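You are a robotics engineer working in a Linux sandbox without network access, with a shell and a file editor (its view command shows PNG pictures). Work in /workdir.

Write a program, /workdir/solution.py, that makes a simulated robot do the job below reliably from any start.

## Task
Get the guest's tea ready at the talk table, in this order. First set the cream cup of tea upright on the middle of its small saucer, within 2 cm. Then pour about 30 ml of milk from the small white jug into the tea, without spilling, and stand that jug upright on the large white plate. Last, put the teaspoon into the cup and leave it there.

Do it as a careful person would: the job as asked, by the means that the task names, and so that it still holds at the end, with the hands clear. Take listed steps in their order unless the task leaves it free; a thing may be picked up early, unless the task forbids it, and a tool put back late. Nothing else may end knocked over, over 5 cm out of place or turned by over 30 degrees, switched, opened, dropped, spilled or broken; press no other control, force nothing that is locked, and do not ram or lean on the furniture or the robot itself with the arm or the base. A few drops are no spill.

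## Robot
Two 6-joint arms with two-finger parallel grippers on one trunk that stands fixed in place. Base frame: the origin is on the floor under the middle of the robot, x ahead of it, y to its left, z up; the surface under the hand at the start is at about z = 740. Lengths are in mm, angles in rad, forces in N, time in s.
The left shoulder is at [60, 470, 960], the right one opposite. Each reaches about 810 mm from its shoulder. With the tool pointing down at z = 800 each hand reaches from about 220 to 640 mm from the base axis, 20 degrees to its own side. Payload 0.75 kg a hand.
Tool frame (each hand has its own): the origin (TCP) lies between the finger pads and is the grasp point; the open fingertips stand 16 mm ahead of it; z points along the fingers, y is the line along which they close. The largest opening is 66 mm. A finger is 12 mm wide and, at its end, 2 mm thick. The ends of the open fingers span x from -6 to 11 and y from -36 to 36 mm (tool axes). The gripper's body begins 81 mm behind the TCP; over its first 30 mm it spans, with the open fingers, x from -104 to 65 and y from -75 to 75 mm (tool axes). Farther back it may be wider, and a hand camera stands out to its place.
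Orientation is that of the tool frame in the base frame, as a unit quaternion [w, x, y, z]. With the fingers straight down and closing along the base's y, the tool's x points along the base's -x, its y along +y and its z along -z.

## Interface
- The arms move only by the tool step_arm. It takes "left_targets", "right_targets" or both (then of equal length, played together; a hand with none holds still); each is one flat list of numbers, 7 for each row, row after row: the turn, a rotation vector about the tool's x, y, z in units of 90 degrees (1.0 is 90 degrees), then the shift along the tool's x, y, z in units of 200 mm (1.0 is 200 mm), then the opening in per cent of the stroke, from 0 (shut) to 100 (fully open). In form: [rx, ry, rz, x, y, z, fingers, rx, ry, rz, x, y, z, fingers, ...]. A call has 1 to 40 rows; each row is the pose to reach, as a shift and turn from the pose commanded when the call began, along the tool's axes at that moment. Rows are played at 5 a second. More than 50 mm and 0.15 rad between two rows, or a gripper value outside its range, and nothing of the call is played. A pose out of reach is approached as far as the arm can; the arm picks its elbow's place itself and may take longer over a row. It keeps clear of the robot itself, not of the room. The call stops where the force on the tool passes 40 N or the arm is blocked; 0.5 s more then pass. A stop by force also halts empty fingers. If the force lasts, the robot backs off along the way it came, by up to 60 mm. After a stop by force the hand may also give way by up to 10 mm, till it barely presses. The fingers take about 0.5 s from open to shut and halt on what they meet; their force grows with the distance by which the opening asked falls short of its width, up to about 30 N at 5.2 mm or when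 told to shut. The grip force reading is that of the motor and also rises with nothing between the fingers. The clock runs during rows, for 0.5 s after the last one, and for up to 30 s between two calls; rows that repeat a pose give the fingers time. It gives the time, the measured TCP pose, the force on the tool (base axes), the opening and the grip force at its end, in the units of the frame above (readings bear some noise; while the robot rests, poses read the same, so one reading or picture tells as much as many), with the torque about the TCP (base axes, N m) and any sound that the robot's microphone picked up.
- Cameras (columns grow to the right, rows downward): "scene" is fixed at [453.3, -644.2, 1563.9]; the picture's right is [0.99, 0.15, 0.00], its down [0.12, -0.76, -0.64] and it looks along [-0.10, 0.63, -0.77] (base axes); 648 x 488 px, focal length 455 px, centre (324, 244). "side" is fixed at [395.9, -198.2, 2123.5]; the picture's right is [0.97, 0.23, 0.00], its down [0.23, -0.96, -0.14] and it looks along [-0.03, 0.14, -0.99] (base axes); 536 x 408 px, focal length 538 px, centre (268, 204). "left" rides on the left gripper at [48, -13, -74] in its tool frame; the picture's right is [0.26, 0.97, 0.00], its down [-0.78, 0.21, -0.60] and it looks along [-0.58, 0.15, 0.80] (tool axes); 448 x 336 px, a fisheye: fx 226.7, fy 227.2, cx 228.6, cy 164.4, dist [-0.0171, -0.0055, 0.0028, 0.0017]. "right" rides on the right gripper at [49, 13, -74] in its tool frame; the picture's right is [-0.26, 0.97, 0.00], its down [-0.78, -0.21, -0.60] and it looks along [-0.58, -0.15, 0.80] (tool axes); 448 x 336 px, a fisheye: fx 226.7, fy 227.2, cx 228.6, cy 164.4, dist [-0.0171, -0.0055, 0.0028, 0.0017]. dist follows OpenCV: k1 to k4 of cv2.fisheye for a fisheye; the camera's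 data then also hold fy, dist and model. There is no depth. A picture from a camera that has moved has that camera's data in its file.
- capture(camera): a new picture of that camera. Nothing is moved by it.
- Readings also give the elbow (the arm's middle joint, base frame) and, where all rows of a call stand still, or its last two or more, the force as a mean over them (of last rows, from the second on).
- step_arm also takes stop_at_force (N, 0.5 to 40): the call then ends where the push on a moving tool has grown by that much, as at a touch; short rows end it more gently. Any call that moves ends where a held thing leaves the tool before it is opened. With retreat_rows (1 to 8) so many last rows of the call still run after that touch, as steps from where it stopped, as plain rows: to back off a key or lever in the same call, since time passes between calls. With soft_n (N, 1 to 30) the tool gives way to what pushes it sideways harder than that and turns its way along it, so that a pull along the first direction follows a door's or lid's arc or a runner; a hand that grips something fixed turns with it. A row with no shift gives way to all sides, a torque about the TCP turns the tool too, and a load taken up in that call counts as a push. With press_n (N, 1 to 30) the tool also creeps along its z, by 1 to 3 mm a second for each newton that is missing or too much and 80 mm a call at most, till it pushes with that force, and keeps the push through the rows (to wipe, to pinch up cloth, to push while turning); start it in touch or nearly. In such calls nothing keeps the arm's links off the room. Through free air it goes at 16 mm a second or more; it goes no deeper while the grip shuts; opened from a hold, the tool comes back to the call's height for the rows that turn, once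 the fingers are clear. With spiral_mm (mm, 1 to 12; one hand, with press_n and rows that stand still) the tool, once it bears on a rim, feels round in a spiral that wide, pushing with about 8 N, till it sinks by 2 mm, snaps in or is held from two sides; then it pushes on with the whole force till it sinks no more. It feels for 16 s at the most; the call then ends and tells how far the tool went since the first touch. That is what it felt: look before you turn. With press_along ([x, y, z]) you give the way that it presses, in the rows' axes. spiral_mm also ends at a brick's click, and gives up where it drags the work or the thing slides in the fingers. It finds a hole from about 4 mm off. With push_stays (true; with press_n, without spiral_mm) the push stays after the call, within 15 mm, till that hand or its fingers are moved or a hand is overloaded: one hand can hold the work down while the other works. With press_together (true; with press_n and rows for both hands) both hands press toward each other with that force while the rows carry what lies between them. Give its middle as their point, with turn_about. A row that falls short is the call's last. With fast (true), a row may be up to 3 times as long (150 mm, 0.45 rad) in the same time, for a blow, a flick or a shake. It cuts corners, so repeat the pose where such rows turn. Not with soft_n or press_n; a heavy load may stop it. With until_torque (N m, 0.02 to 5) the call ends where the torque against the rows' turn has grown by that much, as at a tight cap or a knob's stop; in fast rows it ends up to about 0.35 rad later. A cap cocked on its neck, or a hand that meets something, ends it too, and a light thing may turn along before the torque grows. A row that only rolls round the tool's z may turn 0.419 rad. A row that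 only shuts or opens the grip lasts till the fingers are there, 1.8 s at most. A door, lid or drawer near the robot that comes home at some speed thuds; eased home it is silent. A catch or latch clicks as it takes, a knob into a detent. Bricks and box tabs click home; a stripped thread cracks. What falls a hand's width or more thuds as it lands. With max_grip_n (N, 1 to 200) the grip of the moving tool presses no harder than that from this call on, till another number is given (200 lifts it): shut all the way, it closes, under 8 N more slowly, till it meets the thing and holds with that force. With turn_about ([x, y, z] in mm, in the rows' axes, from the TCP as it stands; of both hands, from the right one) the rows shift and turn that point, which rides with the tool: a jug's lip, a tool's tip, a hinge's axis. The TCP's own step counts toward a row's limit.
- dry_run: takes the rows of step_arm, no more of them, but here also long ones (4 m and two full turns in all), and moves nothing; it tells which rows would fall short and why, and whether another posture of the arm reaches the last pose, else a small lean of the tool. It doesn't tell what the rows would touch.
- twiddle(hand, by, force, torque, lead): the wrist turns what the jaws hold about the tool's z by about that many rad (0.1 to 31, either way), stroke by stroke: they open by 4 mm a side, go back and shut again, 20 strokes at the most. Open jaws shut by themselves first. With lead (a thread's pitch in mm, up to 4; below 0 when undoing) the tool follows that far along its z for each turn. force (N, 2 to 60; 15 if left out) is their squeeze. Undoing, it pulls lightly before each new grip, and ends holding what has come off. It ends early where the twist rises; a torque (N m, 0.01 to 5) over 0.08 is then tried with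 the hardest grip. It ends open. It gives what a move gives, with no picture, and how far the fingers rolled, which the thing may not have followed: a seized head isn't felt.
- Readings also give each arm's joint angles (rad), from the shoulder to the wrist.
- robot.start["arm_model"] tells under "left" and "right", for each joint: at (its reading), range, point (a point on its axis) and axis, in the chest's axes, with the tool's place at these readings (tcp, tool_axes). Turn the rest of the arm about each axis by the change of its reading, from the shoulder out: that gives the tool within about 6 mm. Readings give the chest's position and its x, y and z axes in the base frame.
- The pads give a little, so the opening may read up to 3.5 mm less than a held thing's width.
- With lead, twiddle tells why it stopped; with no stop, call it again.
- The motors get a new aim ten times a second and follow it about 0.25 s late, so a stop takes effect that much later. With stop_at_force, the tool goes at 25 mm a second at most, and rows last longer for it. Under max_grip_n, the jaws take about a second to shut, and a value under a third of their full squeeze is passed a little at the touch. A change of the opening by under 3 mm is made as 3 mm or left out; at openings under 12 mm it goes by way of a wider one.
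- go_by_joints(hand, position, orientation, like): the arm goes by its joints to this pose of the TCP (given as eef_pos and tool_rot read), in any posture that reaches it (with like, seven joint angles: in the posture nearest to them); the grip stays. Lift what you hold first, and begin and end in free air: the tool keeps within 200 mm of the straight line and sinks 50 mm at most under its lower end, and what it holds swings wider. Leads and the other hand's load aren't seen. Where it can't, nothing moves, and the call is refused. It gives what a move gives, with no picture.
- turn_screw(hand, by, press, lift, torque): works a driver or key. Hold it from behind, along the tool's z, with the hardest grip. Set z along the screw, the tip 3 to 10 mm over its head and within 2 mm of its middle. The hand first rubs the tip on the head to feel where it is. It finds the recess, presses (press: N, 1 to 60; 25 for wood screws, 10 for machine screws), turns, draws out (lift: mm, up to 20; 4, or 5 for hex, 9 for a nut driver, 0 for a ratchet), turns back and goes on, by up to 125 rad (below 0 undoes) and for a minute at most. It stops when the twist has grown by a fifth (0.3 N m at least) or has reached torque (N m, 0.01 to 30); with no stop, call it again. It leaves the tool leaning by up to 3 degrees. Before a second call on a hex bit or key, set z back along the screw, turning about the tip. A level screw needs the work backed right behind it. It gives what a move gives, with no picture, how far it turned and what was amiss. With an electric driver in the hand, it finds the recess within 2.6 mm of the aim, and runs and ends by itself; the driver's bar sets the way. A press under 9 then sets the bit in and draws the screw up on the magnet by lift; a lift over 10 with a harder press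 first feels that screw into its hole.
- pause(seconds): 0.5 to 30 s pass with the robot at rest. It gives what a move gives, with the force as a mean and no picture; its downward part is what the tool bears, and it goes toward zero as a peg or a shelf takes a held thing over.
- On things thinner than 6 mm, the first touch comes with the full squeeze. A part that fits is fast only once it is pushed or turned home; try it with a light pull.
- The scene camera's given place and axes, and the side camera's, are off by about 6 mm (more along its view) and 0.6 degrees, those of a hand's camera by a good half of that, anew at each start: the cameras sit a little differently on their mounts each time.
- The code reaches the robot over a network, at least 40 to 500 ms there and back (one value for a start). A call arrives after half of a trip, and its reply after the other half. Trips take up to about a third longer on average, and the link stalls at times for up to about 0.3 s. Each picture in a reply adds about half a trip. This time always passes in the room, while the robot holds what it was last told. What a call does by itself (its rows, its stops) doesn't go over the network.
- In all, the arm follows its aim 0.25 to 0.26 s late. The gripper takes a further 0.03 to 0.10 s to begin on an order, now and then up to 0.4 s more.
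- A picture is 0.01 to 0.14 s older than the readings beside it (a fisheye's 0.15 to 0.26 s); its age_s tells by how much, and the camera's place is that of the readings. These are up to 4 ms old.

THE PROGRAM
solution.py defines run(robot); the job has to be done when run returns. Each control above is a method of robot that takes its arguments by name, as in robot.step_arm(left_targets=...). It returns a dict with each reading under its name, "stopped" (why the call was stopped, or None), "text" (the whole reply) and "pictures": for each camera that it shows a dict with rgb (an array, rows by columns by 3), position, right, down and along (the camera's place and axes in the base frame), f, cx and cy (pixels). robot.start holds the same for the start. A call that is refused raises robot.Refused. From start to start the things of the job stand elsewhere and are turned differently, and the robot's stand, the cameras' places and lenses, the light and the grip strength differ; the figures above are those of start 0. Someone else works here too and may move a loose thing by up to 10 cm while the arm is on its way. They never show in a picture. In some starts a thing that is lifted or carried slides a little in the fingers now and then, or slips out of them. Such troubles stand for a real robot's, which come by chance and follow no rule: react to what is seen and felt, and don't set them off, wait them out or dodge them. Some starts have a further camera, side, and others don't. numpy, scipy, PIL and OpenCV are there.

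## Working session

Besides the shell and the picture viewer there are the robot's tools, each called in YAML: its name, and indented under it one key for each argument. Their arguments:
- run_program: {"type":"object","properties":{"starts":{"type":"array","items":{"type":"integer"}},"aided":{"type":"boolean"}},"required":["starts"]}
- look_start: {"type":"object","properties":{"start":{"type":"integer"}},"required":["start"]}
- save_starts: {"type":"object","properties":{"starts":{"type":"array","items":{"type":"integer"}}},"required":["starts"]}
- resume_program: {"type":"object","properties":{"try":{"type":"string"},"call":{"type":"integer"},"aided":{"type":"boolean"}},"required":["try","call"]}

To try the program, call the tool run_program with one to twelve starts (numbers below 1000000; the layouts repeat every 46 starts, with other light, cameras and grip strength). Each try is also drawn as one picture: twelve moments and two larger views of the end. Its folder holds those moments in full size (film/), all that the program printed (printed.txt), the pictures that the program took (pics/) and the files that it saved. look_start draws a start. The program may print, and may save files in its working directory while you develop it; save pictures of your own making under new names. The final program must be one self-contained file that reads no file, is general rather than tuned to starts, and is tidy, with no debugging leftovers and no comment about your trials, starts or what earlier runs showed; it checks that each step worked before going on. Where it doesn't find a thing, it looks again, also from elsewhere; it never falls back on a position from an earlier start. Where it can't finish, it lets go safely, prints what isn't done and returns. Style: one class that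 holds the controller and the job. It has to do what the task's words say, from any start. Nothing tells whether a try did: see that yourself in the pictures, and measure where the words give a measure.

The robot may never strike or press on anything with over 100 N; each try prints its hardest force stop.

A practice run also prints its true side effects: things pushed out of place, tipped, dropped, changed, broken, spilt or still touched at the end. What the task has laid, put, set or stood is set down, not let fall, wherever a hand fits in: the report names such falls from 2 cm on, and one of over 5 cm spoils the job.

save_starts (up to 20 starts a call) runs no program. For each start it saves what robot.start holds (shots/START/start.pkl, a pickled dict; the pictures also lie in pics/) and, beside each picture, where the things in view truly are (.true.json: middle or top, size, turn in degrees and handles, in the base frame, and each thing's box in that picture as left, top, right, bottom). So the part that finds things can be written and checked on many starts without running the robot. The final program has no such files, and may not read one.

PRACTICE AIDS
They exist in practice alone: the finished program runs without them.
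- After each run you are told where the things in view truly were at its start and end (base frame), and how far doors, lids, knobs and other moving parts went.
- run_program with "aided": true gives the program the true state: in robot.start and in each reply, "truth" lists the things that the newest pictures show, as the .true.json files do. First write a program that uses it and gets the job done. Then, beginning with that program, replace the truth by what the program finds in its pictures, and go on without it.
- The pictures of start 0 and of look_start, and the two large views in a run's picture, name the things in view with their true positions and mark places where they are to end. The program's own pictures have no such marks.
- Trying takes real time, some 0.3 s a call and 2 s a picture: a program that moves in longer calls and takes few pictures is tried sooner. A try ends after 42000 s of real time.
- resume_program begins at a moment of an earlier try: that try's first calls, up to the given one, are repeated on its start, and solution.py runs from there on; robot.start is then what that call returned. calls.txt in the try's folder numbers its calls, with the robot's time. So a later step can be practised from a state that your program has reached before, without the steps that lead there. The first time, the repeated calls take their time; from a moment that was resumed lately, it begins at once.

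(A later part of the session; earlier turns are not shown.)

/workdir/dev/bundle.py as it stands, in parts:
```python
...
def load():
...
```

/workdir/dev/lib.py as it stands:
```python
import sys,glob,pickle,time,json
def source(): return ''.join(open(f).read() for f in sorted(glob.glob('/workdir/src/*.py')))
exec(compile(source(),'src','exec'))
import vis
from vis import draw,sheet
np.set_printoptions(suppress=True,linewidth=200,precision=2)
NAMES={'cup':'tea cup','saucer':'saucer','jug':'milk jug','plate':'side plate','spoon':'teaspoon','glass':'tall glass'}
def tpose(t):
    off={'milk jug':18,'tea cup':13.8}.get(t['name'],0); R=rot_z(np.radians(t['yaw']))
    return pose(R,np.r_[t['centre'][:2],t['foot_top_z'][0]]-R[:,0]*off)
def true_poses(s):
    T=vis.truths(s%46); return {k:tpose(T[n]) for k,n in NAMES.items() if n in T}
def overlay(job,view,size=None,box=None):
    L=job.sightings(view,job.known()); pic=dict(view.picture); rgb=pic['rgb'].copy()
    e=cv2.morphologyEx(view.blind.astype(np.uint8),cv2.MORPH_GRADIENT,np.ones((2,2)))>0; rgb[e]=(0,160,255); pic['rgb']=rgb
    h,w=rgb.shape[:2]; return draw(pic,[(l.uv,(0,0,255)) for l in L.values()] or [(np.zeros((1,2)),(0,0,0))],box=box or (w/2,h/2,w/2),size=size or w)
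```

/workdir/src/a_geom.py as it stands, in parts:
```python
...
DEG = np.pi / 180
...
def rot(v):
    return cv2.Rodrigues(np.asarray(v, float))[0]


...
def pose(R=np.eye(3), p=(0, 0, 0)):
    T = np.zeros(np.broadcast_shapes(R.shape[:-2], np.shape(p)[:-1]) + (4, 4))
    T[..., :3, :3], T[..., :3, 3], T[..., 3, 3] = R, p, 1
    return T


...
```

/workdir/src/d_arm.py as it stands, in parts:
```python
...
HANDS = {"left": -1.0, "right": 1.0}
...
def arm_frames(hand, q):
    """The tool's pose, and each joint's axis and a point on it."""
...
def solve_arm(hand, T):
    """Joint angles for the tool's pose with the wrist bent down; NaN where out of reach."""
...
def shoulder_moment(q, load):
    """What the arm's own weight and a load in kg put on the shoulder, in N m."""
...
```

```bash
cd /workdir && export OMP_NUM_THREADS=1 && cat > dev/k1.py <<'EOF'
from lib import *
np.set_printoptions(suppress=True,linewidth=220,precision=2)
L=pickle.load(open(glob.glob('/workdir/runs/'+sys.argv[1])[0]+'/log.pkl','rb')); h=sys.argv[2]; a,b=int(sys.argv[3]),int(sys.argv[4]); load=float(sys.argv[5]) if len(sys.argv)>5 else .35
def rp(r): w,x,y,z=r[h+'_tool_rot']; return pose(Rotation.from_quat([x,y,z,w]).as_matrix(),r[h+'_eef_pos'])
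cmd=rp(L[0]['r'])
for i,e in enumerate(L):
    r=e['r']; A=e['args']
    if h+'_targets' in A:
        row=np.array(A[h+'_targets'][-7:]); cmd=cmd@pose(rot(row[:3]*np.pi/2),row[3:6]*200); c=solve_arm(h,cmd)
        if r['stopped']: cmd=rp(r)
    if a<=i<=b and e['call']!='capture' and (h+'_targets' in A or e['call']=='pause'):
        q=np.delete(r[h+'_joint angles'],2)
        print(i,e['call'][:4],len(A.get(h+'_targets',[]))//7,f"{r['time_s']:.0f}",np.round(r[h+'_eef_pos']),'q',q,'q-c',np.round((q-c)/DEG,1),'F',np.round(r[h+'_contact_force']),'w',r[h+'_grip_width'],f"M{shoulder_moment(q,load):.1f}",'STOP'*bool(r['stopped']))
EOF
cd dev; python3 k1.py 027_start5 right 15 37; python3 k1.py 027_start26 left 150 182 .37
```

```text
15 paus 0 70 [342. 152. 848.] q [ 1.04  0.92  1.04  0.74  0.57 -1.02] q-c [ 0.1  0.1 -0.9 -1.6  0.5  1.1] F [-5. -7.  3.] w 31.9 M12.5 
17 step 11 75 [341. 154. 820.] q [ 1.04  0.96  1.05  0.81  0.5  -1.1 ] q-c [-0.2 -0.1 -0.9 -0.9  0.2  0.6] F [2. 2. 4.] w 31.9 M12.6 
18 paus 0 76 [340. 154. 820.] q [ 1.04  0.96  1.05  0.81  0.5  -1.1 ] q-c [-0.2 -0.1 -0.9 -0.9  0.2  0.6] F [3. 1. 4.] w 31.9 M12.6 
20 step 4 78 [341. 153. 820.] q [ 1.04  0.96  1.06  0.82  0.51 -1.11] q-c [ 0.2 -0.1 -0.8 -1.6  0.   1. ] F [-4. -3.  4.] w 31.9 M12.6 
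21 step 4 79 [342. 153. 820.] q [ 1.04  0.96  1.06  0.86  0.51 -1.15] q-c [ 0.1 -0.1 -0.6 -0.4  0.2  0. ] F [0. 1. 2.] w 31.9 M12.6 
22 step 3 80 [342. 152. 819.] q [ 1.04  0.96  1.06  0.85  0.51 -1.14] q-c [ 0.1 -0.1 -0.6 -0.9  0.1  0.6] F [2. 3. 2.] w 4.6 M12.6 
23 step 13 83 [341. 148. 822.] q [ 1.04  0.95  1.05  0.77  0.55 -1.05] q-c [ 0.   5.9 -0.2 -0.9 -0.1  0.6] F [ 15.  26. -26.] w 4.6 M12.5 
24 step 4 84 [340. 148. 822.] q [ 1.04  0.95  1.05  0.78  0.55 -1.06] q-c [ 0.   7.  -0.2 -0.9 -0.5  0.2] F [ 2.  3. -0.] w 4.6 M12.5 STOP
25 step 11 86 [339. 147. 822.] q [ 1.04  0.95  1.05  0.76  0.56 -1.03] q-c [ 0.1  6.6 -0.   0.2 -1.3 -0.8] F [ 1.  4. -0.] w 4.6 M12.5 STOP
26 step 11 87 [338. 147. 822.] q [ 1.04  0.95  1.05  0.76  0.56 -1.03] q-c [-0.   6.6 -0.   1.5 -1.4 -2.1] F [2. 4. 1.] w 4.6 M12.5 STOP
27 step 11 88 [338. 148. 823.] q [ 1.04  0.95  1.05  0.77  0.56 -1.04] q-c [ 0.   6.5  0.   1.8 -1.7 -2.2] F [ 1.  2. -1.] w 4.6 M12.5 STOP
28 step 11 90 [336. 148. 824.] q [ 1.04  0.95  1.05  0.78  0.57 -1.04] q-c [-0.   6.6  0.   1.7 -1.4 -2.3] F [ 0.  2. -0.] w 4.6 M12.5 STOP
29 step 11 91 [336. 148. 825.] q [ 1.04  0.94  1.05  0.79  0.57 -1.05] q-c [-0.1  6.5  0.1  2.2 -1.5 -2.6] F [ 2.  2. -0.] w 4.6 M12.5 STOP
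30 step 11 92 [335. 148. 825.] q [ 1.04  0.94  1.05  0.79  0.58 -1.05] q-c [ 0.   6.6  0.   1.3 -1.4 -1.9] F [ 1.  2. -1.] w 4.6 M12.5 STOP
31 step 11 94 [333. 148. 825.] q [ 1.04  0.94  1.06  0.8   0.58 -1.05] q-c [-0.   6.5  0.1  1.7 -1.1 -2.5] F [ 3.  4. -1.] w 4.6 M12.5 STOP
32 step 11 95 [332. 148. 825.] q [ 1.04  0.94  1.06  0.8   0.59 -1.05] q-c [ 0.   6.6  0.   1.3 -1.6 -1.9] F [ 1.  2. -0.] w 4.6 M12.5 STOP
33 step 11 97 [331. 147. 825.] q [ 1.04  0.94  1.06  0.79  0.59 -1.04] q-c [-0.   6.6  0.   0.9 -1.1 -1.7] F [ 1.  3. -1.] w 4.2 M12.5 STOP
34 step 11 98 [330. 147. 826.] q [ 1.04  0.94  1.06  0.81  0.6  -1.05] q-c [-0.1  6.6  0.1  1.9 -1.6 -2.6] F [ 1.  1. -0.] w 4.2 M12.5 STOP
35 step 11 100 [330. 146. 826.] q [ 1.04  0.94  1.06  0.81  0.6  -1.06] q-c [ 0.   6.4  0.2  1.7 -1.5 -2.6] F [ 1.  3. -0.] w 4.2 M12.4 STOP
36 step 11 101 [329. 146. 826.] q [ 1.04  0.94  1.06  0.81  0.61 -1.06] q-c [ 0.1  6.6  0.   1.2 -1.3 -1.8] F [0. 1. 1.] w 4.2 M12.4 STOP
37 step 11 103 [328. 146. 827.] q [ 1.04  0.94  1.06  0.81  0.61 -1.06] q-c [ 0.   6.5  0.   1.4 -1.4 -2.1] F [-0.  1. -1.] w 4.2 M12.4 STOP
150 step 4 391 [399. -75. 837.] q [ 1.1   0.84  1.11 -0.42  0.71  0.72] q-c [ 0.  -0.1 -0.   0.2  0.3 -0.4] F [-11.  20.   2.] w 29.9 M12.2 
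151 paus 0 393 [399. -75. 838.] q [ 1.1   0.84  1.1  -0.42  0.71  0.72] q-c [ 0.  -0.1 -0.1  0.2  0.3 -0.4] F [-10.  16.   1.] w 29.9 M12.2 
153 step 3 395 [400. -75. 838.] q [ 1.1   0.85  1.1  -0.42  0.72  0.72] q-c [ 0.  -0.1 -0.4  0.4  0.7 -0.4] F [-11.  22.   1.] w 5.7 M12.2 
154 step 12 399 [399. -73. 863.] q [ 1.1   0.81  1.07 -0.38  0.79  0.67] q-c [ 0.   3.4 -0.1  0.2  0.7 -0.4] F [  5.  -8. -13.] w 5.5 M12.1 
155 step 2 400 [398. -73. 864.] q [ 1.1   0.81  1.07 -0.38  0.79  0.67] q-c [ 0.   0.8 -0.  -0.   0.4 -0.4] F [-3.  5. -4.] w 5.5 M12.1 
156 paus 0 402 [398. -73. 864.] q [ 1.1   0.81  1.07 -0.38  0.79  0.67] q-c [ 0.   0.8 -0.  -0.   0.4 -0.4] F [-3.  5. -3.] w 5.5 M12.1 
158 paus 0 405 [399. -73. 864.] q [ 1.1   0.81  1.07 -0.38  0.79  0.67] q-c [ 0.   0.8 -0.   0.1  0.4 -0.4] F [-1.  5. -4.] w 5.5 M12.1 
160 paus 0 408 [399. -73. 864.] q [ 1.1   0.81  1.07 -0.38  0.79  0.67] q-c [ 0.   1.  -0.   0.1  0.5 -0.4] F [-2.  3. -4.] w 5.5 M12.1 
162 step 7 412 [400. -67. 863.] q [ 1.09  0.81  1.07 -0.37  0.81  0.64] q-c [ 0.1  5.5 -0.1 -0.3 -0.7  0.1] F [-4.  6. -0.] w 5.5 M12.1 STOP
163 paus 0 414 [400. -67. 863.] q [ 1.09  0.81  1.07 -0.37  0.81  0.64] q-c [ 0.3  5.5 -0.1 -0.3 -0.7  0.1] F [-2.  6. -1.] w 5.5 M12.1 
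165 step 7 419 [401. -67. 864.] q [ 1.09  0.81  1.08 -0.36  0.81  0.64] q-c [ 0.5  5.  -0.  -0.4 -1.2  0.5] F [-3.  6. -2.] w 5.5 M12.1 STOP
166 paus 0 420 [401. -67. 863.] q [ 1.09  0.81  1.08 -0.36  0.81  0.64] q-c [ 0.5  5.  -0.  -0.4 -1.2  0.5] F [-4.  5. -2.] w 5.5 M12.1 
168 step 7 425 [403. -63. 863.] q [ 1.08  0.8   1.09 -0.36  0.8   0.63] q-c [ 0.2  4.7  0.5 -0.2 -1.1  0.3] F [-2.  6. -3.] w 5.5 M12.1 STOP
169 paus 0 427 [403. -63. 863.] q [ 1.08  0.8   1.09 -0.36  0.8   0.63] q-c [ 0.2  4.7  0.5 -0.2 -1.1  0.3] F [-4.  8. -3.] w 5.5 M12.1 
171 step 6 432 [403. -61. 865.] q [ 1.08  0.79  1.09 -0.35  0.81  0.62] q-c [ 0.3  4.2 -0.   0.1 -0.  -0.2] F [ 13. -24. -17.] w 5.5 M12.0 
172 step 7 434 [403. -59. 863.] q [ 1.07  0.79  1.09 -0.35  0.81  0.61] q-c [ 0.4  1.7 -2.2  0.9  2.2 -1. ] F [-6. 12. -3.] w 5.5 M12.0 STOP
173 paus 0 435 [403. -60. 863.] q [ 1.07  0.79  1.09 -0.35  0.81  0.61] q-c [ 0.5  1.7 -2.2  0.9  2.2 -1. ] F [-6. 11. -3.] w 5.5 M12.0 
175 step 6 441 [406. -60. 885.] q [ 1.07  0.76  1.09 -0.34  0.82  0.61] q-c [ 0.2  2.9 -0.3  0.  -0.2  0.1] F [  6. -12. -12.] w 5.5 M12.0 
176 step 6 443 [406. -57. 865.] q [ 1.07  0.78  1.11 -0.35  0.79  0.61] q-c [ 0.3 -0.1 -1.   0.1  0.2 -0.4] F [ 3. -4.  2.] w 5.5 M12.0 
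177 step 18 448 [448.  50. 866.] q [ 0.9   0.57  1.51 -0.38  0.59  0.64] q-c [-0.   2.3 -0.5  0.8 -0.  -0.8] F [ 14. -18. -10.] w 5.5 M10.6 
178 step 2 449 [449.  50. 866.] q [ 0.9   0.57  1.51 -0.38  0.58  0.64] q-c [ 0.   0.7  0.2 -0.2 -0.2  0.1] F [ 4. -3. -3.] w 5.5 M10.6 
179 paus 0 451 [449.  49. 866.] q [ 0.9   0.57  1.51 -0.38  0.58  0.64] q-c [ 0.   0.7  0.2 -0.2 -0.2  0.1] F [ 2. -2. -4.] w 5.5 M10.6 
181 paus 0 454 [448.  49. 867.] q [ 0.9   0.56  1.51 -0.38  0.58  0.64] q-c [ 0.   0.6  0.2 -0.2 -0.3  0.1] F [ 3. -2. -4.] w 5.5 M10.6 
```

View /workdir/runs/027_start5/film.png

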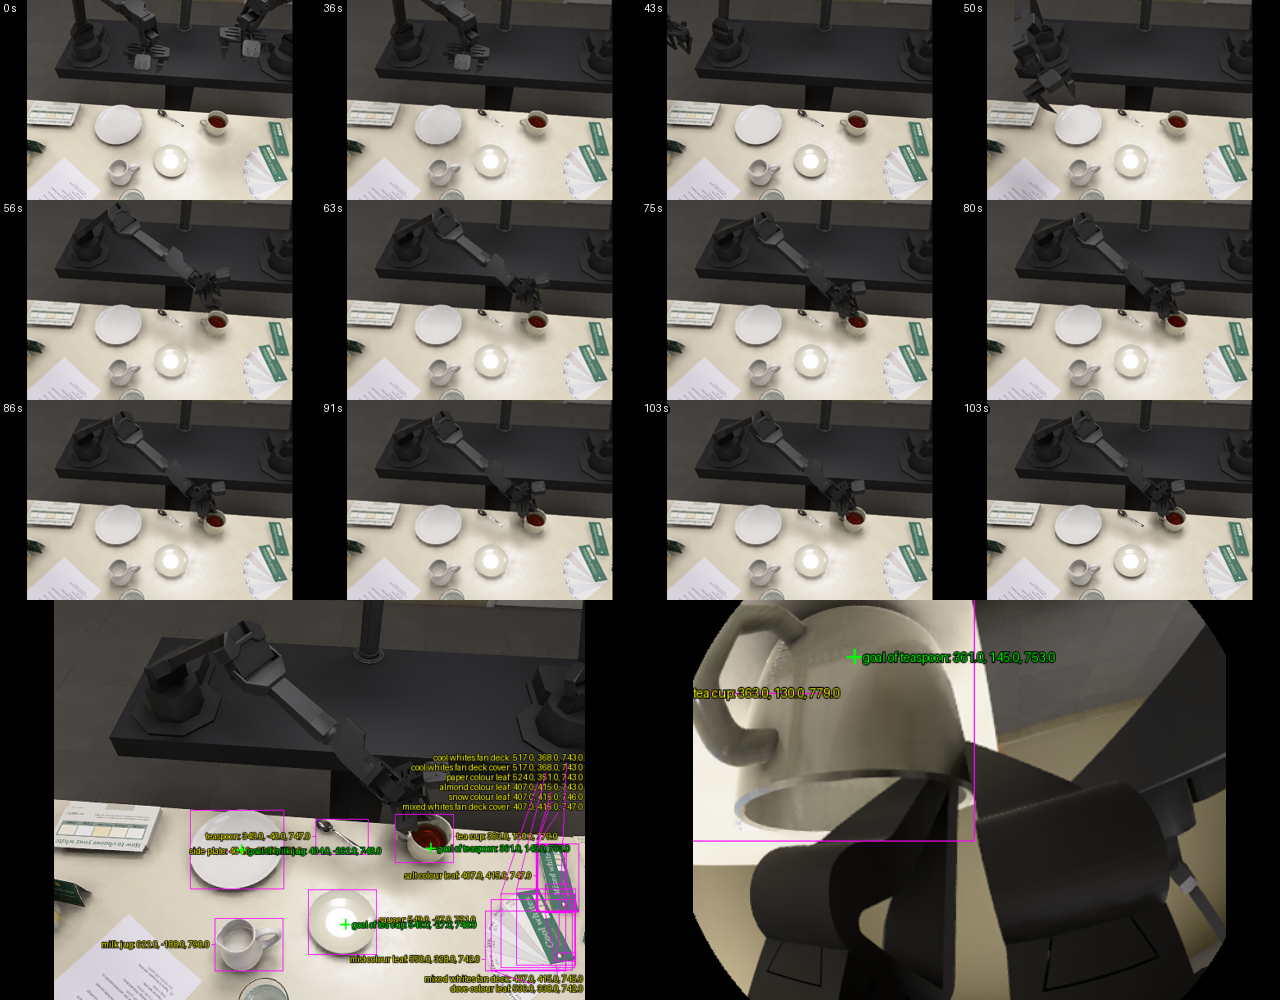

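```bash
cd /workdir/dev && export OMP_NUM_THREADS=1 && cat f8.py | head -40; cat > k2.py <<'EOF'
from lib import *
import re
out={}
for d in sorted(glob.glob('/workdir/runs/0[12][0-9]_start*/log.pkl')):
    n=d.split('/')[3]
    if n[:3] not in ('014','017','019','021','026','027'): continue
    L=pickle.load(open(d,'rb'))
    for h in HANDS:
        def rp(r): w,x,y,z=r[h+'_tool_rot']; return pose(Rotation.from_quat([x,y,z,w]).as_matrix(),r[h+'_eef_pos'])
        cmd=rp(L[0]['r']); prev=np.delete(L[0]['r'][h+'_joint angles'],2); R=[]; held=None; grip=100
        for i,e in enumerate(L):
            r=e['r']; A=e['args']
            if 'belief' in e: 
                hs=[k for k,p in e['belief'][1].items() if p==h and k in ('cup','jug','spoon')]; held=hs[0] if hs else None
            if h+'_targets' in A:
                row=np.array(A[h+'_targets'][-7:]); cmd=cmd@pose(rot(row[:3]*np.pi/2),row[3:6]*200); c=solve_arm(h,cmd); grip=row[6]
                if r['stopped']: cmd=rp(r)
                q=np.delete(r[h+'_joint angles'],2)
                if grip==0 and held is None:
                    nx=next((x for x in L[i:] if 'belief' in x),None)
                    if nx:
                        hs=[k for k,p in nx['belief'][1].items() if p==h and k in ('cup','jug','spoon')]; held=hs[0] if hs else None
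                if grip>0: held=None
                R.append((i,q,c,prev,held,bool(r['stopped']),np.array(r[h+'_contact_force']),np.array(r[h+'_ft_torque']),len(A[h+'_targets'])//7)); prev=q
        out[n,h]=R
pickle.dump(out,open('k2.pkl','wb'))
EOF
python3 k2.py; ls -la k2.pkl
```

```text
from f3 import *
import f3
np.set_printoptions(precision=2,suppress=True,linewidth=200)
def tau(d):
    T,axes,points=arm_frames(d.h,d.q); return (np.cross(axes,points[4]-points)/1000@d.F)[:3]
if __name__=='__main__':
  D=data(glob.glob('/workdir/runs/'+sys.argv[1]+'*')[0])
  for d in D:
    if d.h==sys.argv[2] and int(sys.argv[3])<=d.i<=int(sys.argv[4]) and (len(sys.argv)<6 or d.e[1]>2*DEG):
        print(d.i,'q',d.q[1:3],'dq',(d.dq/DEG)[1:3].round(1),'e',(d.e/DEG)[1:3],'tau',tau(d)[1:].round(1),f'g{d.g[1]:.1f}+{grav(d.h,d.q,.37)[1]-d.g[1]:.1f}',f'F{norm(d.F):.0f}')
-rw-r--r-- 1 agent agent 972420 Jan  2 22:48 k2.pkl
```

```bash
cd /workdir/dev && export OMP_NUM_THREADS=1 && cat > k3.py <<'EOF'
from lib import *
D=pickle.load(open('k2.pkl','rb')); mass={None:0,'cup':.35,'jug':.37,'spoon':.02}
for (n,h),R in D.items():
    P=[(shoulder_moment(q,mass[k]),(q-c)[1]/DEG,k,st,(q-p)[1]/DEG) for i,q,c,p,k,st,F,Tq,rows in R if (q-c)[1]>0.9*DEG and ((q-p)[1]<-1*DEG or st or (q-c)[1]>4*DEG) and rows>3]
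    s=''
    for lo,hi in ((0,7),(7,9),(9,10),(10,11),(11,11.5),(11.5,12),(12,12.3),(12.3,12.6),(12.6,14)):
        v=[p[1] for p in P if lo<=p[0]<hi and not p[3]]; ns=sum(p[3] and p[1]>4 for p in P if lo<=p[0]<hi)
        s+=(f'{np.median(v):4.1f}/{max(v):3.1f}' if v else '        ')+(f'!{ns:<2}' if ns else '   ')+'|'
    print(f'{n:12}{h[0]}',s)
EOF
echo "              <7          7-9         9-10        10-11       11-11.5     11.5-12     12-12.3     12.3-12.6   >12.6"; python3 k3.py
```

```text
              <7          7-9         9-10        10-11       11-11.5     11.5-12     12-12.3     12.3-12.6   >12.6
014_start12 l  1.5/1.5   | 1.9/2.3   | 2.2/2.5   | 3.1/3.1   | 2.8/2.8   | 3.0/3.0   |           |           |           |
014_start12 r  1.2/1.2   |           | 1.9/1.9   |           |           | 2.4/2.4   |           |           |           |
014_start4  l  1.0/1.8   | 1.9/1.9   |           | 2.4/2.4   |           | 3.1/3.1   |           |           |           |
014_start4  r  0.9/0.9   | 1.3/1.3   | 2.4/2.7   |           |           | 3.1/3.1   |           |           |        !9 |
017_start4  l  1.3/1.6   |           | 2.5/2.9   | 2.9/3.1   |           | 3.1/3.2   |           |           |           |
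017_start4  r  0.9/0.9   |           |           |           | 3.0/3.1   | 3.5/3.6   |           |           | 4.9/5.2!11|
017_start7  l  1.1/1.2   | 1.8/1.8   |           | 2.4/2.4   | 3.1/3.1   |           |           |           |           |
017_start7  r  1.3/1.5   |           | 2.0/2.4   | 2.3/2.6   | 3.2/3.2   | 3.0/3.3   | 3.2/3.2   | 3.2/3.2   | 4.4/4.6!10|
019_start4  l  1.4/1.5   | 2.0/2.1   | 2.1/2.2   | 2.7/2.9   |           |           |           |           |           |
019_start4  r  1.2/1.5   | 2.0/2.1   | 2.5/2.6   |           | 3.0/3.0   | 3.2/3.2   | 3.0/3.0   |           |           |
019_start7  l  1.0/1.0   | 1.5/1.5   |           | 2.5/2.8   |           |           |           |           |           |
019_start7  r  1.4/1.6   |           | 2.4/2.4   |           |           | 2.9/2.9   |           |           |           |
021_start1  l  1.7/1.8   |           | 2.1/2.1   | 2.8/2.8   |           |           |           |           |           |
021_start1  r  1.2/1.5   | 1.6/1.8   | 2.1/2.3   |           | 2.6/2.8   |           | 2.8/2.8   | 3.1/3.3   |           |
021_start16 l  1.6/1.7   | 2.1/2.5   | 2.2/2.5   |           |           |           |           |           |           |
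021_start16 r  1.2/1.4   | 1.9/1.9   |           | 2.5/2.9   | 2.8/3.0   | 3.0/3.5   |           |           |           |
021_start20 l  1.5/1.7   | 2.2/2.2   | 2.3/2.5   |           |           |           |           |           |           |
021_start20 r  1.0/1.5   | 1.7/1.7   | 2.2/2.4   | 2.6/2.6   |           |           | 2.9/3.1   |           |           |
021_start34 l  1.4/1.6   | 1.7/2.3   | 2.3/2.5   | 2.4/2.5   | 2.7/2.7   | 3.0/3.2   |           |           |           |
021_start34 r  1.3/1.7   | 2.0/2.1   | 2.5/2.6   | 2.7/2.8   |           |           |           |           |           |
021_start7  l  1.0/1.4   |           | 2.1/2.1   | 2.5/2.5   |           |           |           |           |           |
021_start7  r  1.0/1.6   | 1.5/1.7   | 1.9/2.3!1 | 2.1/2.2   | 2.5/2.6   |           |           | 2.9/3.0   | 2.7/2.7   |
021_start9  l  1.5/1.5   | 2.3/2.3   | 2.4/2.5   |           | 2.8/2.8   | 3.2/3.3   |           |           |           |
021_start9  r  1.0/1.4   | 1.6/1.7   | 2.1/2.1   | 2.5/2.5   |           |           |           |           |           |
026_start11 l  1.6/1.8   | 2.0/2.2   | 1.9/1.9   |           |           |           |           |           |           |
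026_start11 r  1.2/1.4   | 2.0/2.2   | 2.1/2.4   | 2.7/2.8   | 2.6/2.7   | 2.8/3.1   |           | 3.1/3.1   |           |
026_start13 l  1.4/1.5   |           | 2.4/2.4   | 2.7/2.7   |           |           |           |           |           |
026_start13 r  1.3/1.5   | 2.0/2.4   | 1.9/2.1   |           | 2.8/3.0   |           |           |           |           |
026_start14 l  1.3/1.6   |           |           |           |           |           |           |           |           |
026_start14 r  1.2/1.6   | 1.9/2.0   | 2.4/2.5   | 2.8/3.1   | 2.9/2.9   | 3.1/3.1   |           |           |           |
026_start2  l  1.3/1.3   | 2.2/2.2   | 2.1/2.1   | 2.8/2.9   |           |           |           |           |           |
026_start2  r  0.9/0.9   |           |           | 2.3/2.3   | 2.4/2.4   | 2.6/3.0   |           |           | 4.3/4.6!13|
026_start3  l  1.5/1.8   | 1.9/1.9   | 2.1/2.1   |           |           |           |           |           |           |
026_start3  r  1.3/1.7   | 2.2/2.3   | 2.2/2.5   | 2.9/3.2   |           | 3.1/3.2   | 3.2/3.3   |           |           |
026_start8  l  1.5/1.5   |           | 3.0/3.0   | 3.2/3.2   | 3.8/3.8   |           | 4.0/4.0   |           |           |
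026_start8  r  1.4/1.7   | 1.8/2.2   | 2.2/2.3   | 2.5/2.5   |           | 2.9/3.1   |           |           |           |
027_start10 l  1.3/1.5   | 1.8/1.8   | 2.4/2.5   | 2.5/2.6   | 2.6/2.7   | 2.8/2.8   |           | 3.0/3.3   |           |
027_start10 r  1.1/1.3   | 1.8/1.9   | 2.3/2.4   | 2.3/2.3   |           | 3.0/3.0   |           |           |           |
027_start13 l  1.0/1.0   | 1.7/2.1   | 2.1/2.2   | 2.4/2.4   | 2.8/2.8   | 3.0/3.0   | 2.9/3.4   | 1.8/1.8   |           |
027_start13 r  1.3/1.4   | 1.8/2.4   |           | 2.6/2.7   | 2.8/2.8   | 3.3/3.3   |           |           |           |
027_start2  l            | 1.9/2.0   | 1.8/2.1   | 2.6/2.8   |           |           |           |           |           |
027_start2  r  1.0/1.1   | 1.7/2.2   | 2.2/2.4   | 2.6/2.6   | 2.8/2.8   | 2.8/2.9   |           |           |           |
027_start26 l  1.4/1.5   | 1.4/2.2   | 1.9/2.4   | 2.3/2.3   |           | 2.9/2.9   | 2.8/4.2!3 |           |           |
027_start26 r  1.0/1.2   | 2.1/2.2   | 2.4/2.5   | 2.9/3.1   | 3.1/3.1   |           |           |           |           |
027_start5  l  1.1/1.1   |           |           |           |           |           |           |           |           |
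027_start5  r            |           |           | 5.9/5.9!14|           |           |           |           |           |
027_start6  l  1.5/1.6   |           |           |           |           |           |           |           |           |
027_start6  r  1.2/1.6   | 1.9/2.1   | 2.4/2.4   | 2.8/3.1   | 3.0/3.1   |           |           |           |           |
```

```bash
cd /workdir/dev && export OMP_NUM_THREADS=1 && cat > k4.py <<'EOF'
from lib import *
D=pickle.load(open('k2.pkl','rb')); mass={None:0,'cup':.35,'jug':.37,'spoon':.02}
def tau(h,q,F,Tq):
    T,axes,points=arm_frames(h,q); return np.cross(axes,T[:3,3]-points)/1000@F+axes@Tq
for (n,h),R in D.items():
    X=[];Y=[];U=[]
    for i,q,c,p,k,st,F,Tq,rows in R:
        if st: continue
        t=tau(h,q,F,Tq)[1]; X.append([(q-c)[1]/DEG,shoulder_moment(q,0),1]); Y.append(-t)
        if (q-c)[1]>0.9*DEG and (q-p)[1]<-1*DEG and rows>3: U.append((shoulder_moment(q,0),shoulder_moment(q,1)-shoulder_moment(q,0),k,-t,(q-c)[1]/DEG))
    if len(X)<8: continue
    X=np.array(X);Y=np.array(Y); b=np.linalg.lstsq(X,Y,rcond=None)[0]
    s=f'{n:12}{h[0]} n{len(X):3} kp{b[0]:.2f} g{b[1]:.2f} c{b[2]:.2f} rms{np.std(X@b-Y):.2f} |'
    for k in (None,'cup','jug'):
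        u=[x for x in U if x[2]==k]
        if u:
            m=np.array([x[0] for x in u]); l=np.array([x[1] for x in u]); t=np.array([x[3] for x in u]); tot=m+t; M=m+l*mass[k]
            s+=f' {k} n{len(u)} tot/M {np.median(tot/M):.2f}±{np.std(tot/M):.2f} max{tot.max():.1f}@{M[tot.argmax()]:.1f}|'
    print(s,'STALL'*any(r[5] and (r[1]-r[2])[1]>4*DEG for r in R))
EOF
python3 k4.py
```

```text
014_start12 l n 82 kp-1.53 g-0.08 c1.09 rms1.74 | None n7 tot/M 0.76±0.23 max7.8@7.5| cup n1 tot/M 0.41±0.00 max3.6@8.7| jug n3 tot/M 0.24±0.07 max4.0@12.0| 
014_start12 r n 38 kp-2.10 g-0.23 c1.53 rms1.94 | None n5 tot/M 0.82±0.24 max7.4@7.0| jug n1 tot/M 0.21±0.00 max2.5@11.6| 
014_start4  l n 43 kp-1.17 g-0.00 c0.22 rms1.62 | None n6 tot/M 1.01±0.20 max6.9@6.7| cup n1 tot/M 0.36±0.00 max4.1@11.5| 
014_start4  r n 27 kp-1.27 g-0.15 c0.74 rms1.75 | None n2 tot/M 0.84±0.34 max3.9@7.8| jug n3 tot/M 0.59±0.11 max6.1@9.8| STALL
017_start4  l n 56 kp-1.59 g-0.10 c1.36 rms1.90 | None n7 tot/M 0.99±0.22 max10.5@9.3| cup n2 tot/M 0.42±0.01 max5.0@11.5| 
017_start4  r n 49 kp-1.84 g-0.21 c1.85 rms2.30 | None n1 tot/M 1.04±0.00 max2.2@2.1| jug n6 tot/M 0.45±0.15 max8.8@11.9| STALL
017_start7  l n 33 kp-1.93 g-0.16 c1.25 rms1.68 | None n3 tot/M 0.96±0.21 max6.1@5.9| cup n2 tot/M 0.36±0.13 max5.3@10.6| 
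017_start7  r n144 kp-2.04 g-0.01 c0.37 rms2.29 | None n10 tot/M 0.94±0.22 max9.8@9.1| cup n1 tot/M 0.13±0.00 max1.6@12.0| jug n13 tot/M 0.45±0.15 max8.2@11.5| STALL
019_start4  l n 57 kp-1.86 g-0.02 c0.84 rms1.50 | None n6 tot/M 0.84±0.21 max5.7@6.2| cup n3 tot/M 0.38±0.13 max6.5@10.5| 
019_start4  r n 91 kp-2.24 g-0.05 c1.15 rms1.76 | None n8 tot/M 0.91±0.25 max6.2@6.4| cup n1 tot/M 0.05±0.00 max0.6@12.0| jug n7 tot/M 0.31±0.16 max5.7@9.6| 
019_start7  l n 18 kp-2.13 g0.03 c0.41 rms1.58 | None n2 tot/M 0.87±0.10 max6.8@8.9| cup n2 tot/M 0.25±0.01 max2.6@10.9| 
019_start7  r n 28 kp-2.84 g-0.11 c2.32 rms1.77 | None n3 tot/M 0.87±0.26 max5.6@6.5| cup n1 tot/M 0.10±0.00 max1.2@11.6| 
021_start1  l n 26 kp-2.05 g-0.24 c2.44 rms1.73 | None n4 tot/M 0.98±0.24 max6.1@5.9| cup n1 tot/M 0.22±0.00 max2.3@10.2| 
021_start1  r n 82 kp-2.17 g-0.13 c1.53 rms1.85 | None n7 tot/M 0.76±0.27 max5.0@6.6| jug n16 tot/M 0.23±0.14 max5.2@11.0| 
021_start16 l n 52 kp-1.66 g-0.10 c1.55 rms1.79 | None n6 tot/M 0.66±0.21 max6.7@6.5| cup n1 tot/M 0.04±0.00 max0.4@8.7| 
021_start16 r n 77 kp-2.08 g-0.17 c1.75 rms1.90 | None n5 tot/M 0.97±0.27 max4.4@4.5| jug n16 tot/M 0.31±0.18 max6.8@10.3| 
021_start20 l n 47 kp-1.85 g-0.04 c0.93 rms1.52 | None n6 tot/M 0.91±0.24 max6.5@6.0| cup n1 tot/M 0.29±0.00 max2.5@8.6| 
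021_start20 r n 44 kp-2.36 g-0.14 c1.13 rms1.71 | None n3 tot/M 1.08±0.33 max2.5@2.3| jug n11 tot/M 0.31±0.17 max4.5@9.1| 
021_start34 l n117 kp-2.30 g-0.07 c1.09 rms1.73 | None n8 tot/M 0.51±0.25 max5.9@6.7| cup n1 tot/M 0.09±0.00 max0.8@9.0| jug n11 tot/M 0.11±0.15 max5.8@11.5| 
021_start34 r n 56 kp-1.81 g-0.06 c0.94 rms1.69 | None n6 tot/M 0.84±0.28 max6.5@8.9| jug n6 tot/M 0.37±0.19 max5.6@10.8| 
021_start7  l n 28 kp-1.77 g-0.17 c1.32 rms2.08 | None n4 tot/M 0.85±0.20 max6.7@6.3| cup n1 tot/M 0.22±0.00 max2.4@10.7| 
021_start7  r n240 kp-2.21 g-0.05 c0.40 rms2.02 | None n18 tot/M 0.56±0.27 max7.1@6.3| cup n1 tot/M 0.08±0.00 max0.9@11.4| jug n17 tot/M 0.19±0.13 max5.0@10.1| STALL
021_start9  l n 88 kp-1.94 g-0.11 c1.39 rms1.77 | None n6 tot/M 0.83±0.24 max7.1@6.6| cup n1 tot/M 0.12±0.00 max1.0@8.8| jug n7 tot/M 0.15±0.17 max6.6@11.4| 
021_start9  r n 47 kp-2.54 g-0.06 c0.88 rms1.63 | None n3 tot/M 0.39±0.33 max5.7@5.3| jug n5 tot/M 0.53±0.22 max5.0@9.6| 
026_start11 l n 64 kp-1.70 g-0.12 c1.34 rms1.70 | None n6 tot/M 0.79±0.25 max6.6@5.9| cup n1 tot/M 0.17±0.00 max1.4@8.3| 
026_start11 r n142 kp-2.41 g0.17 c-1.01 rms1.85 | None n8 tot/M 0.81±0.24 max10.5@9.2| jug n19 tot/M 0.20±0.18 max6.7@11.4| 
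026_start13 l n 33 kp-2.14 g0.02 c0.51 rms1.77 | None n3 tot/M 0.98±0.21 max6.7@6.3| cup n1 tot/M 0.21±0.00 max2.2@10.2| 
026_start13 r n 92 kp-1.84 g-0.07 c1.10 rms1.84 | None n17 tot/M 0.85±0.24 max9.6@8.8| jug n2 tot/M 0.42±0.26 max7.5@11.1| 
026_start14 r n116 kp-1.88 g0.02 c0.13 rms1.63 | None n9 tot/M 0.55±0.23 max5.1@8.9| cup n2 tot/M 0.31±0.09 max3.8@9.5| jug n10 tot/M 0.51±0.14 max6.1@9.3| 
026_start2  l n 36 kp-1.26 g-0.18 c1.08 rms1.62 | None n3 tot/M 0.80±0.16 max6.9@8.6| cup n2 tot/M 0.39±0.14 max5.7@10.6| 
026_start2  r n 44 kp-1.62 g-0.06 c-0.30 rms1.92 | None n1 tot/M 0.99±0.00 max2.1@2.2| jug n5 tot/M 0.60±0.10 max7.0@11.8| STALL
026_start3  l n 36 kp-1.77 g-0.21 c1.74 rms1.39 | None n4 tot/M 1.02±0.27 max6.5@6.1| cup n1 tot/M 0.26±0.00 max2.1@8.2| 
026_start3  r n105 kp-2.40 g0.01 c0.30 rms1.60 | None n5 tot/M 0.44±0.27 max5.4@5.7| jug n11 tot/M 0.19±0.20 max5.6@10.1| 
026_start8  l n 40 kp-2.65 g0.48 c-1.67 rms1.87 | None n6 tot/M 0.59±0.29 max7.0@9.9| cup n1 tot/M 0.12±0.00 max1.4@11.3| 
026_start8  r n156 kp-2.24 g-0.08 c1.04 rms1.85 | None n10 tot/M 0.75±0.32 max9.9@9.2| jug n13 tot/M 0.21±0.24 max6.1@9.6| 
027_start10 l n105 kp-2.26 g-0.08 c0.79 rms1.67 | None n4 tot/M 0.72±0.32 max7.0@6.5| cup n3 tot/M 0.42±0.11 max6.8@10.6| jug n13 tot/M 0.20±0.13 max5.6@10.0| 
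027_start10 r n 93 kp-2.09 g0.09 c-0.02 rms1.77 | None n8 tot/M 0.64±0.26 max7.5@7.7| jug n6 tot/M 0.50±0.18 max5.2@9.5| 
027_start13 l n156 kp-2.27 g0.17 c-0.97 rms1.57 | None n8 tot/M 0.55±0.20 max9.3@9.0| cup n3 tot/M 0.26±0.19 max5.4@9.5| jug n11 tot/M 0.29±0.17 max6.4@11.7| 
027_start13 r n 58 kp-1.72 g-0.07 c0.47 rms1.58 | None n5 tot/M 0.57±0.29 max5.0@5.5| jug n6 tot/M 0.48±0.17 max5.9@11.2| 
027_start2  l n102 kp-1.69 g-0.00 c0.03 rms1.66 | None n7 tot/M 0.61±0.14 max7.5@8.6| cup n2 tot/M 0.16±0.06 max2.4@10.8| 
027_start2  r n103 kp-2.15 g-0.06 c0.21 rms1.49 | None n4 tot/M 0.71±0.25 max4.6@8.0| jug n15 tot/M 0.23±0.18 max7.2@11.6| 
027_start26 l n118 kp-1.97 g-0.20 c1.39 rms1.63 | None n6 tot/M 0.64±0.26 max6.7@6.2| cup n1 tot/M 0.35±0.00 max3.1@8.7| jug n11 tot/M 0.20±0.11 max4.9@10.6| STALL
027_start26 r n 69 kp-1.93 g-0.02 c0.48 rms1.54 | None n6 tot/M 0.73±0.29 max5.3@5.6| jug n8 tot/M 0.47±0.14 max4.9@10.2| 
027_start5  r n 14 kp-2.38 g0.13 c-0.10 rms1.15 | STALL
027_start6  r n120 kp-2.13 g-0.08 c0.93 rms1.88 | None n7 tot/M 0.86±0.33 max5.5@6.4| cup n2 tot/M 0.21±0.14 max3.7@10.4| jug n7 tot/M 0.43±0.19 max6.0@9.3| 
```

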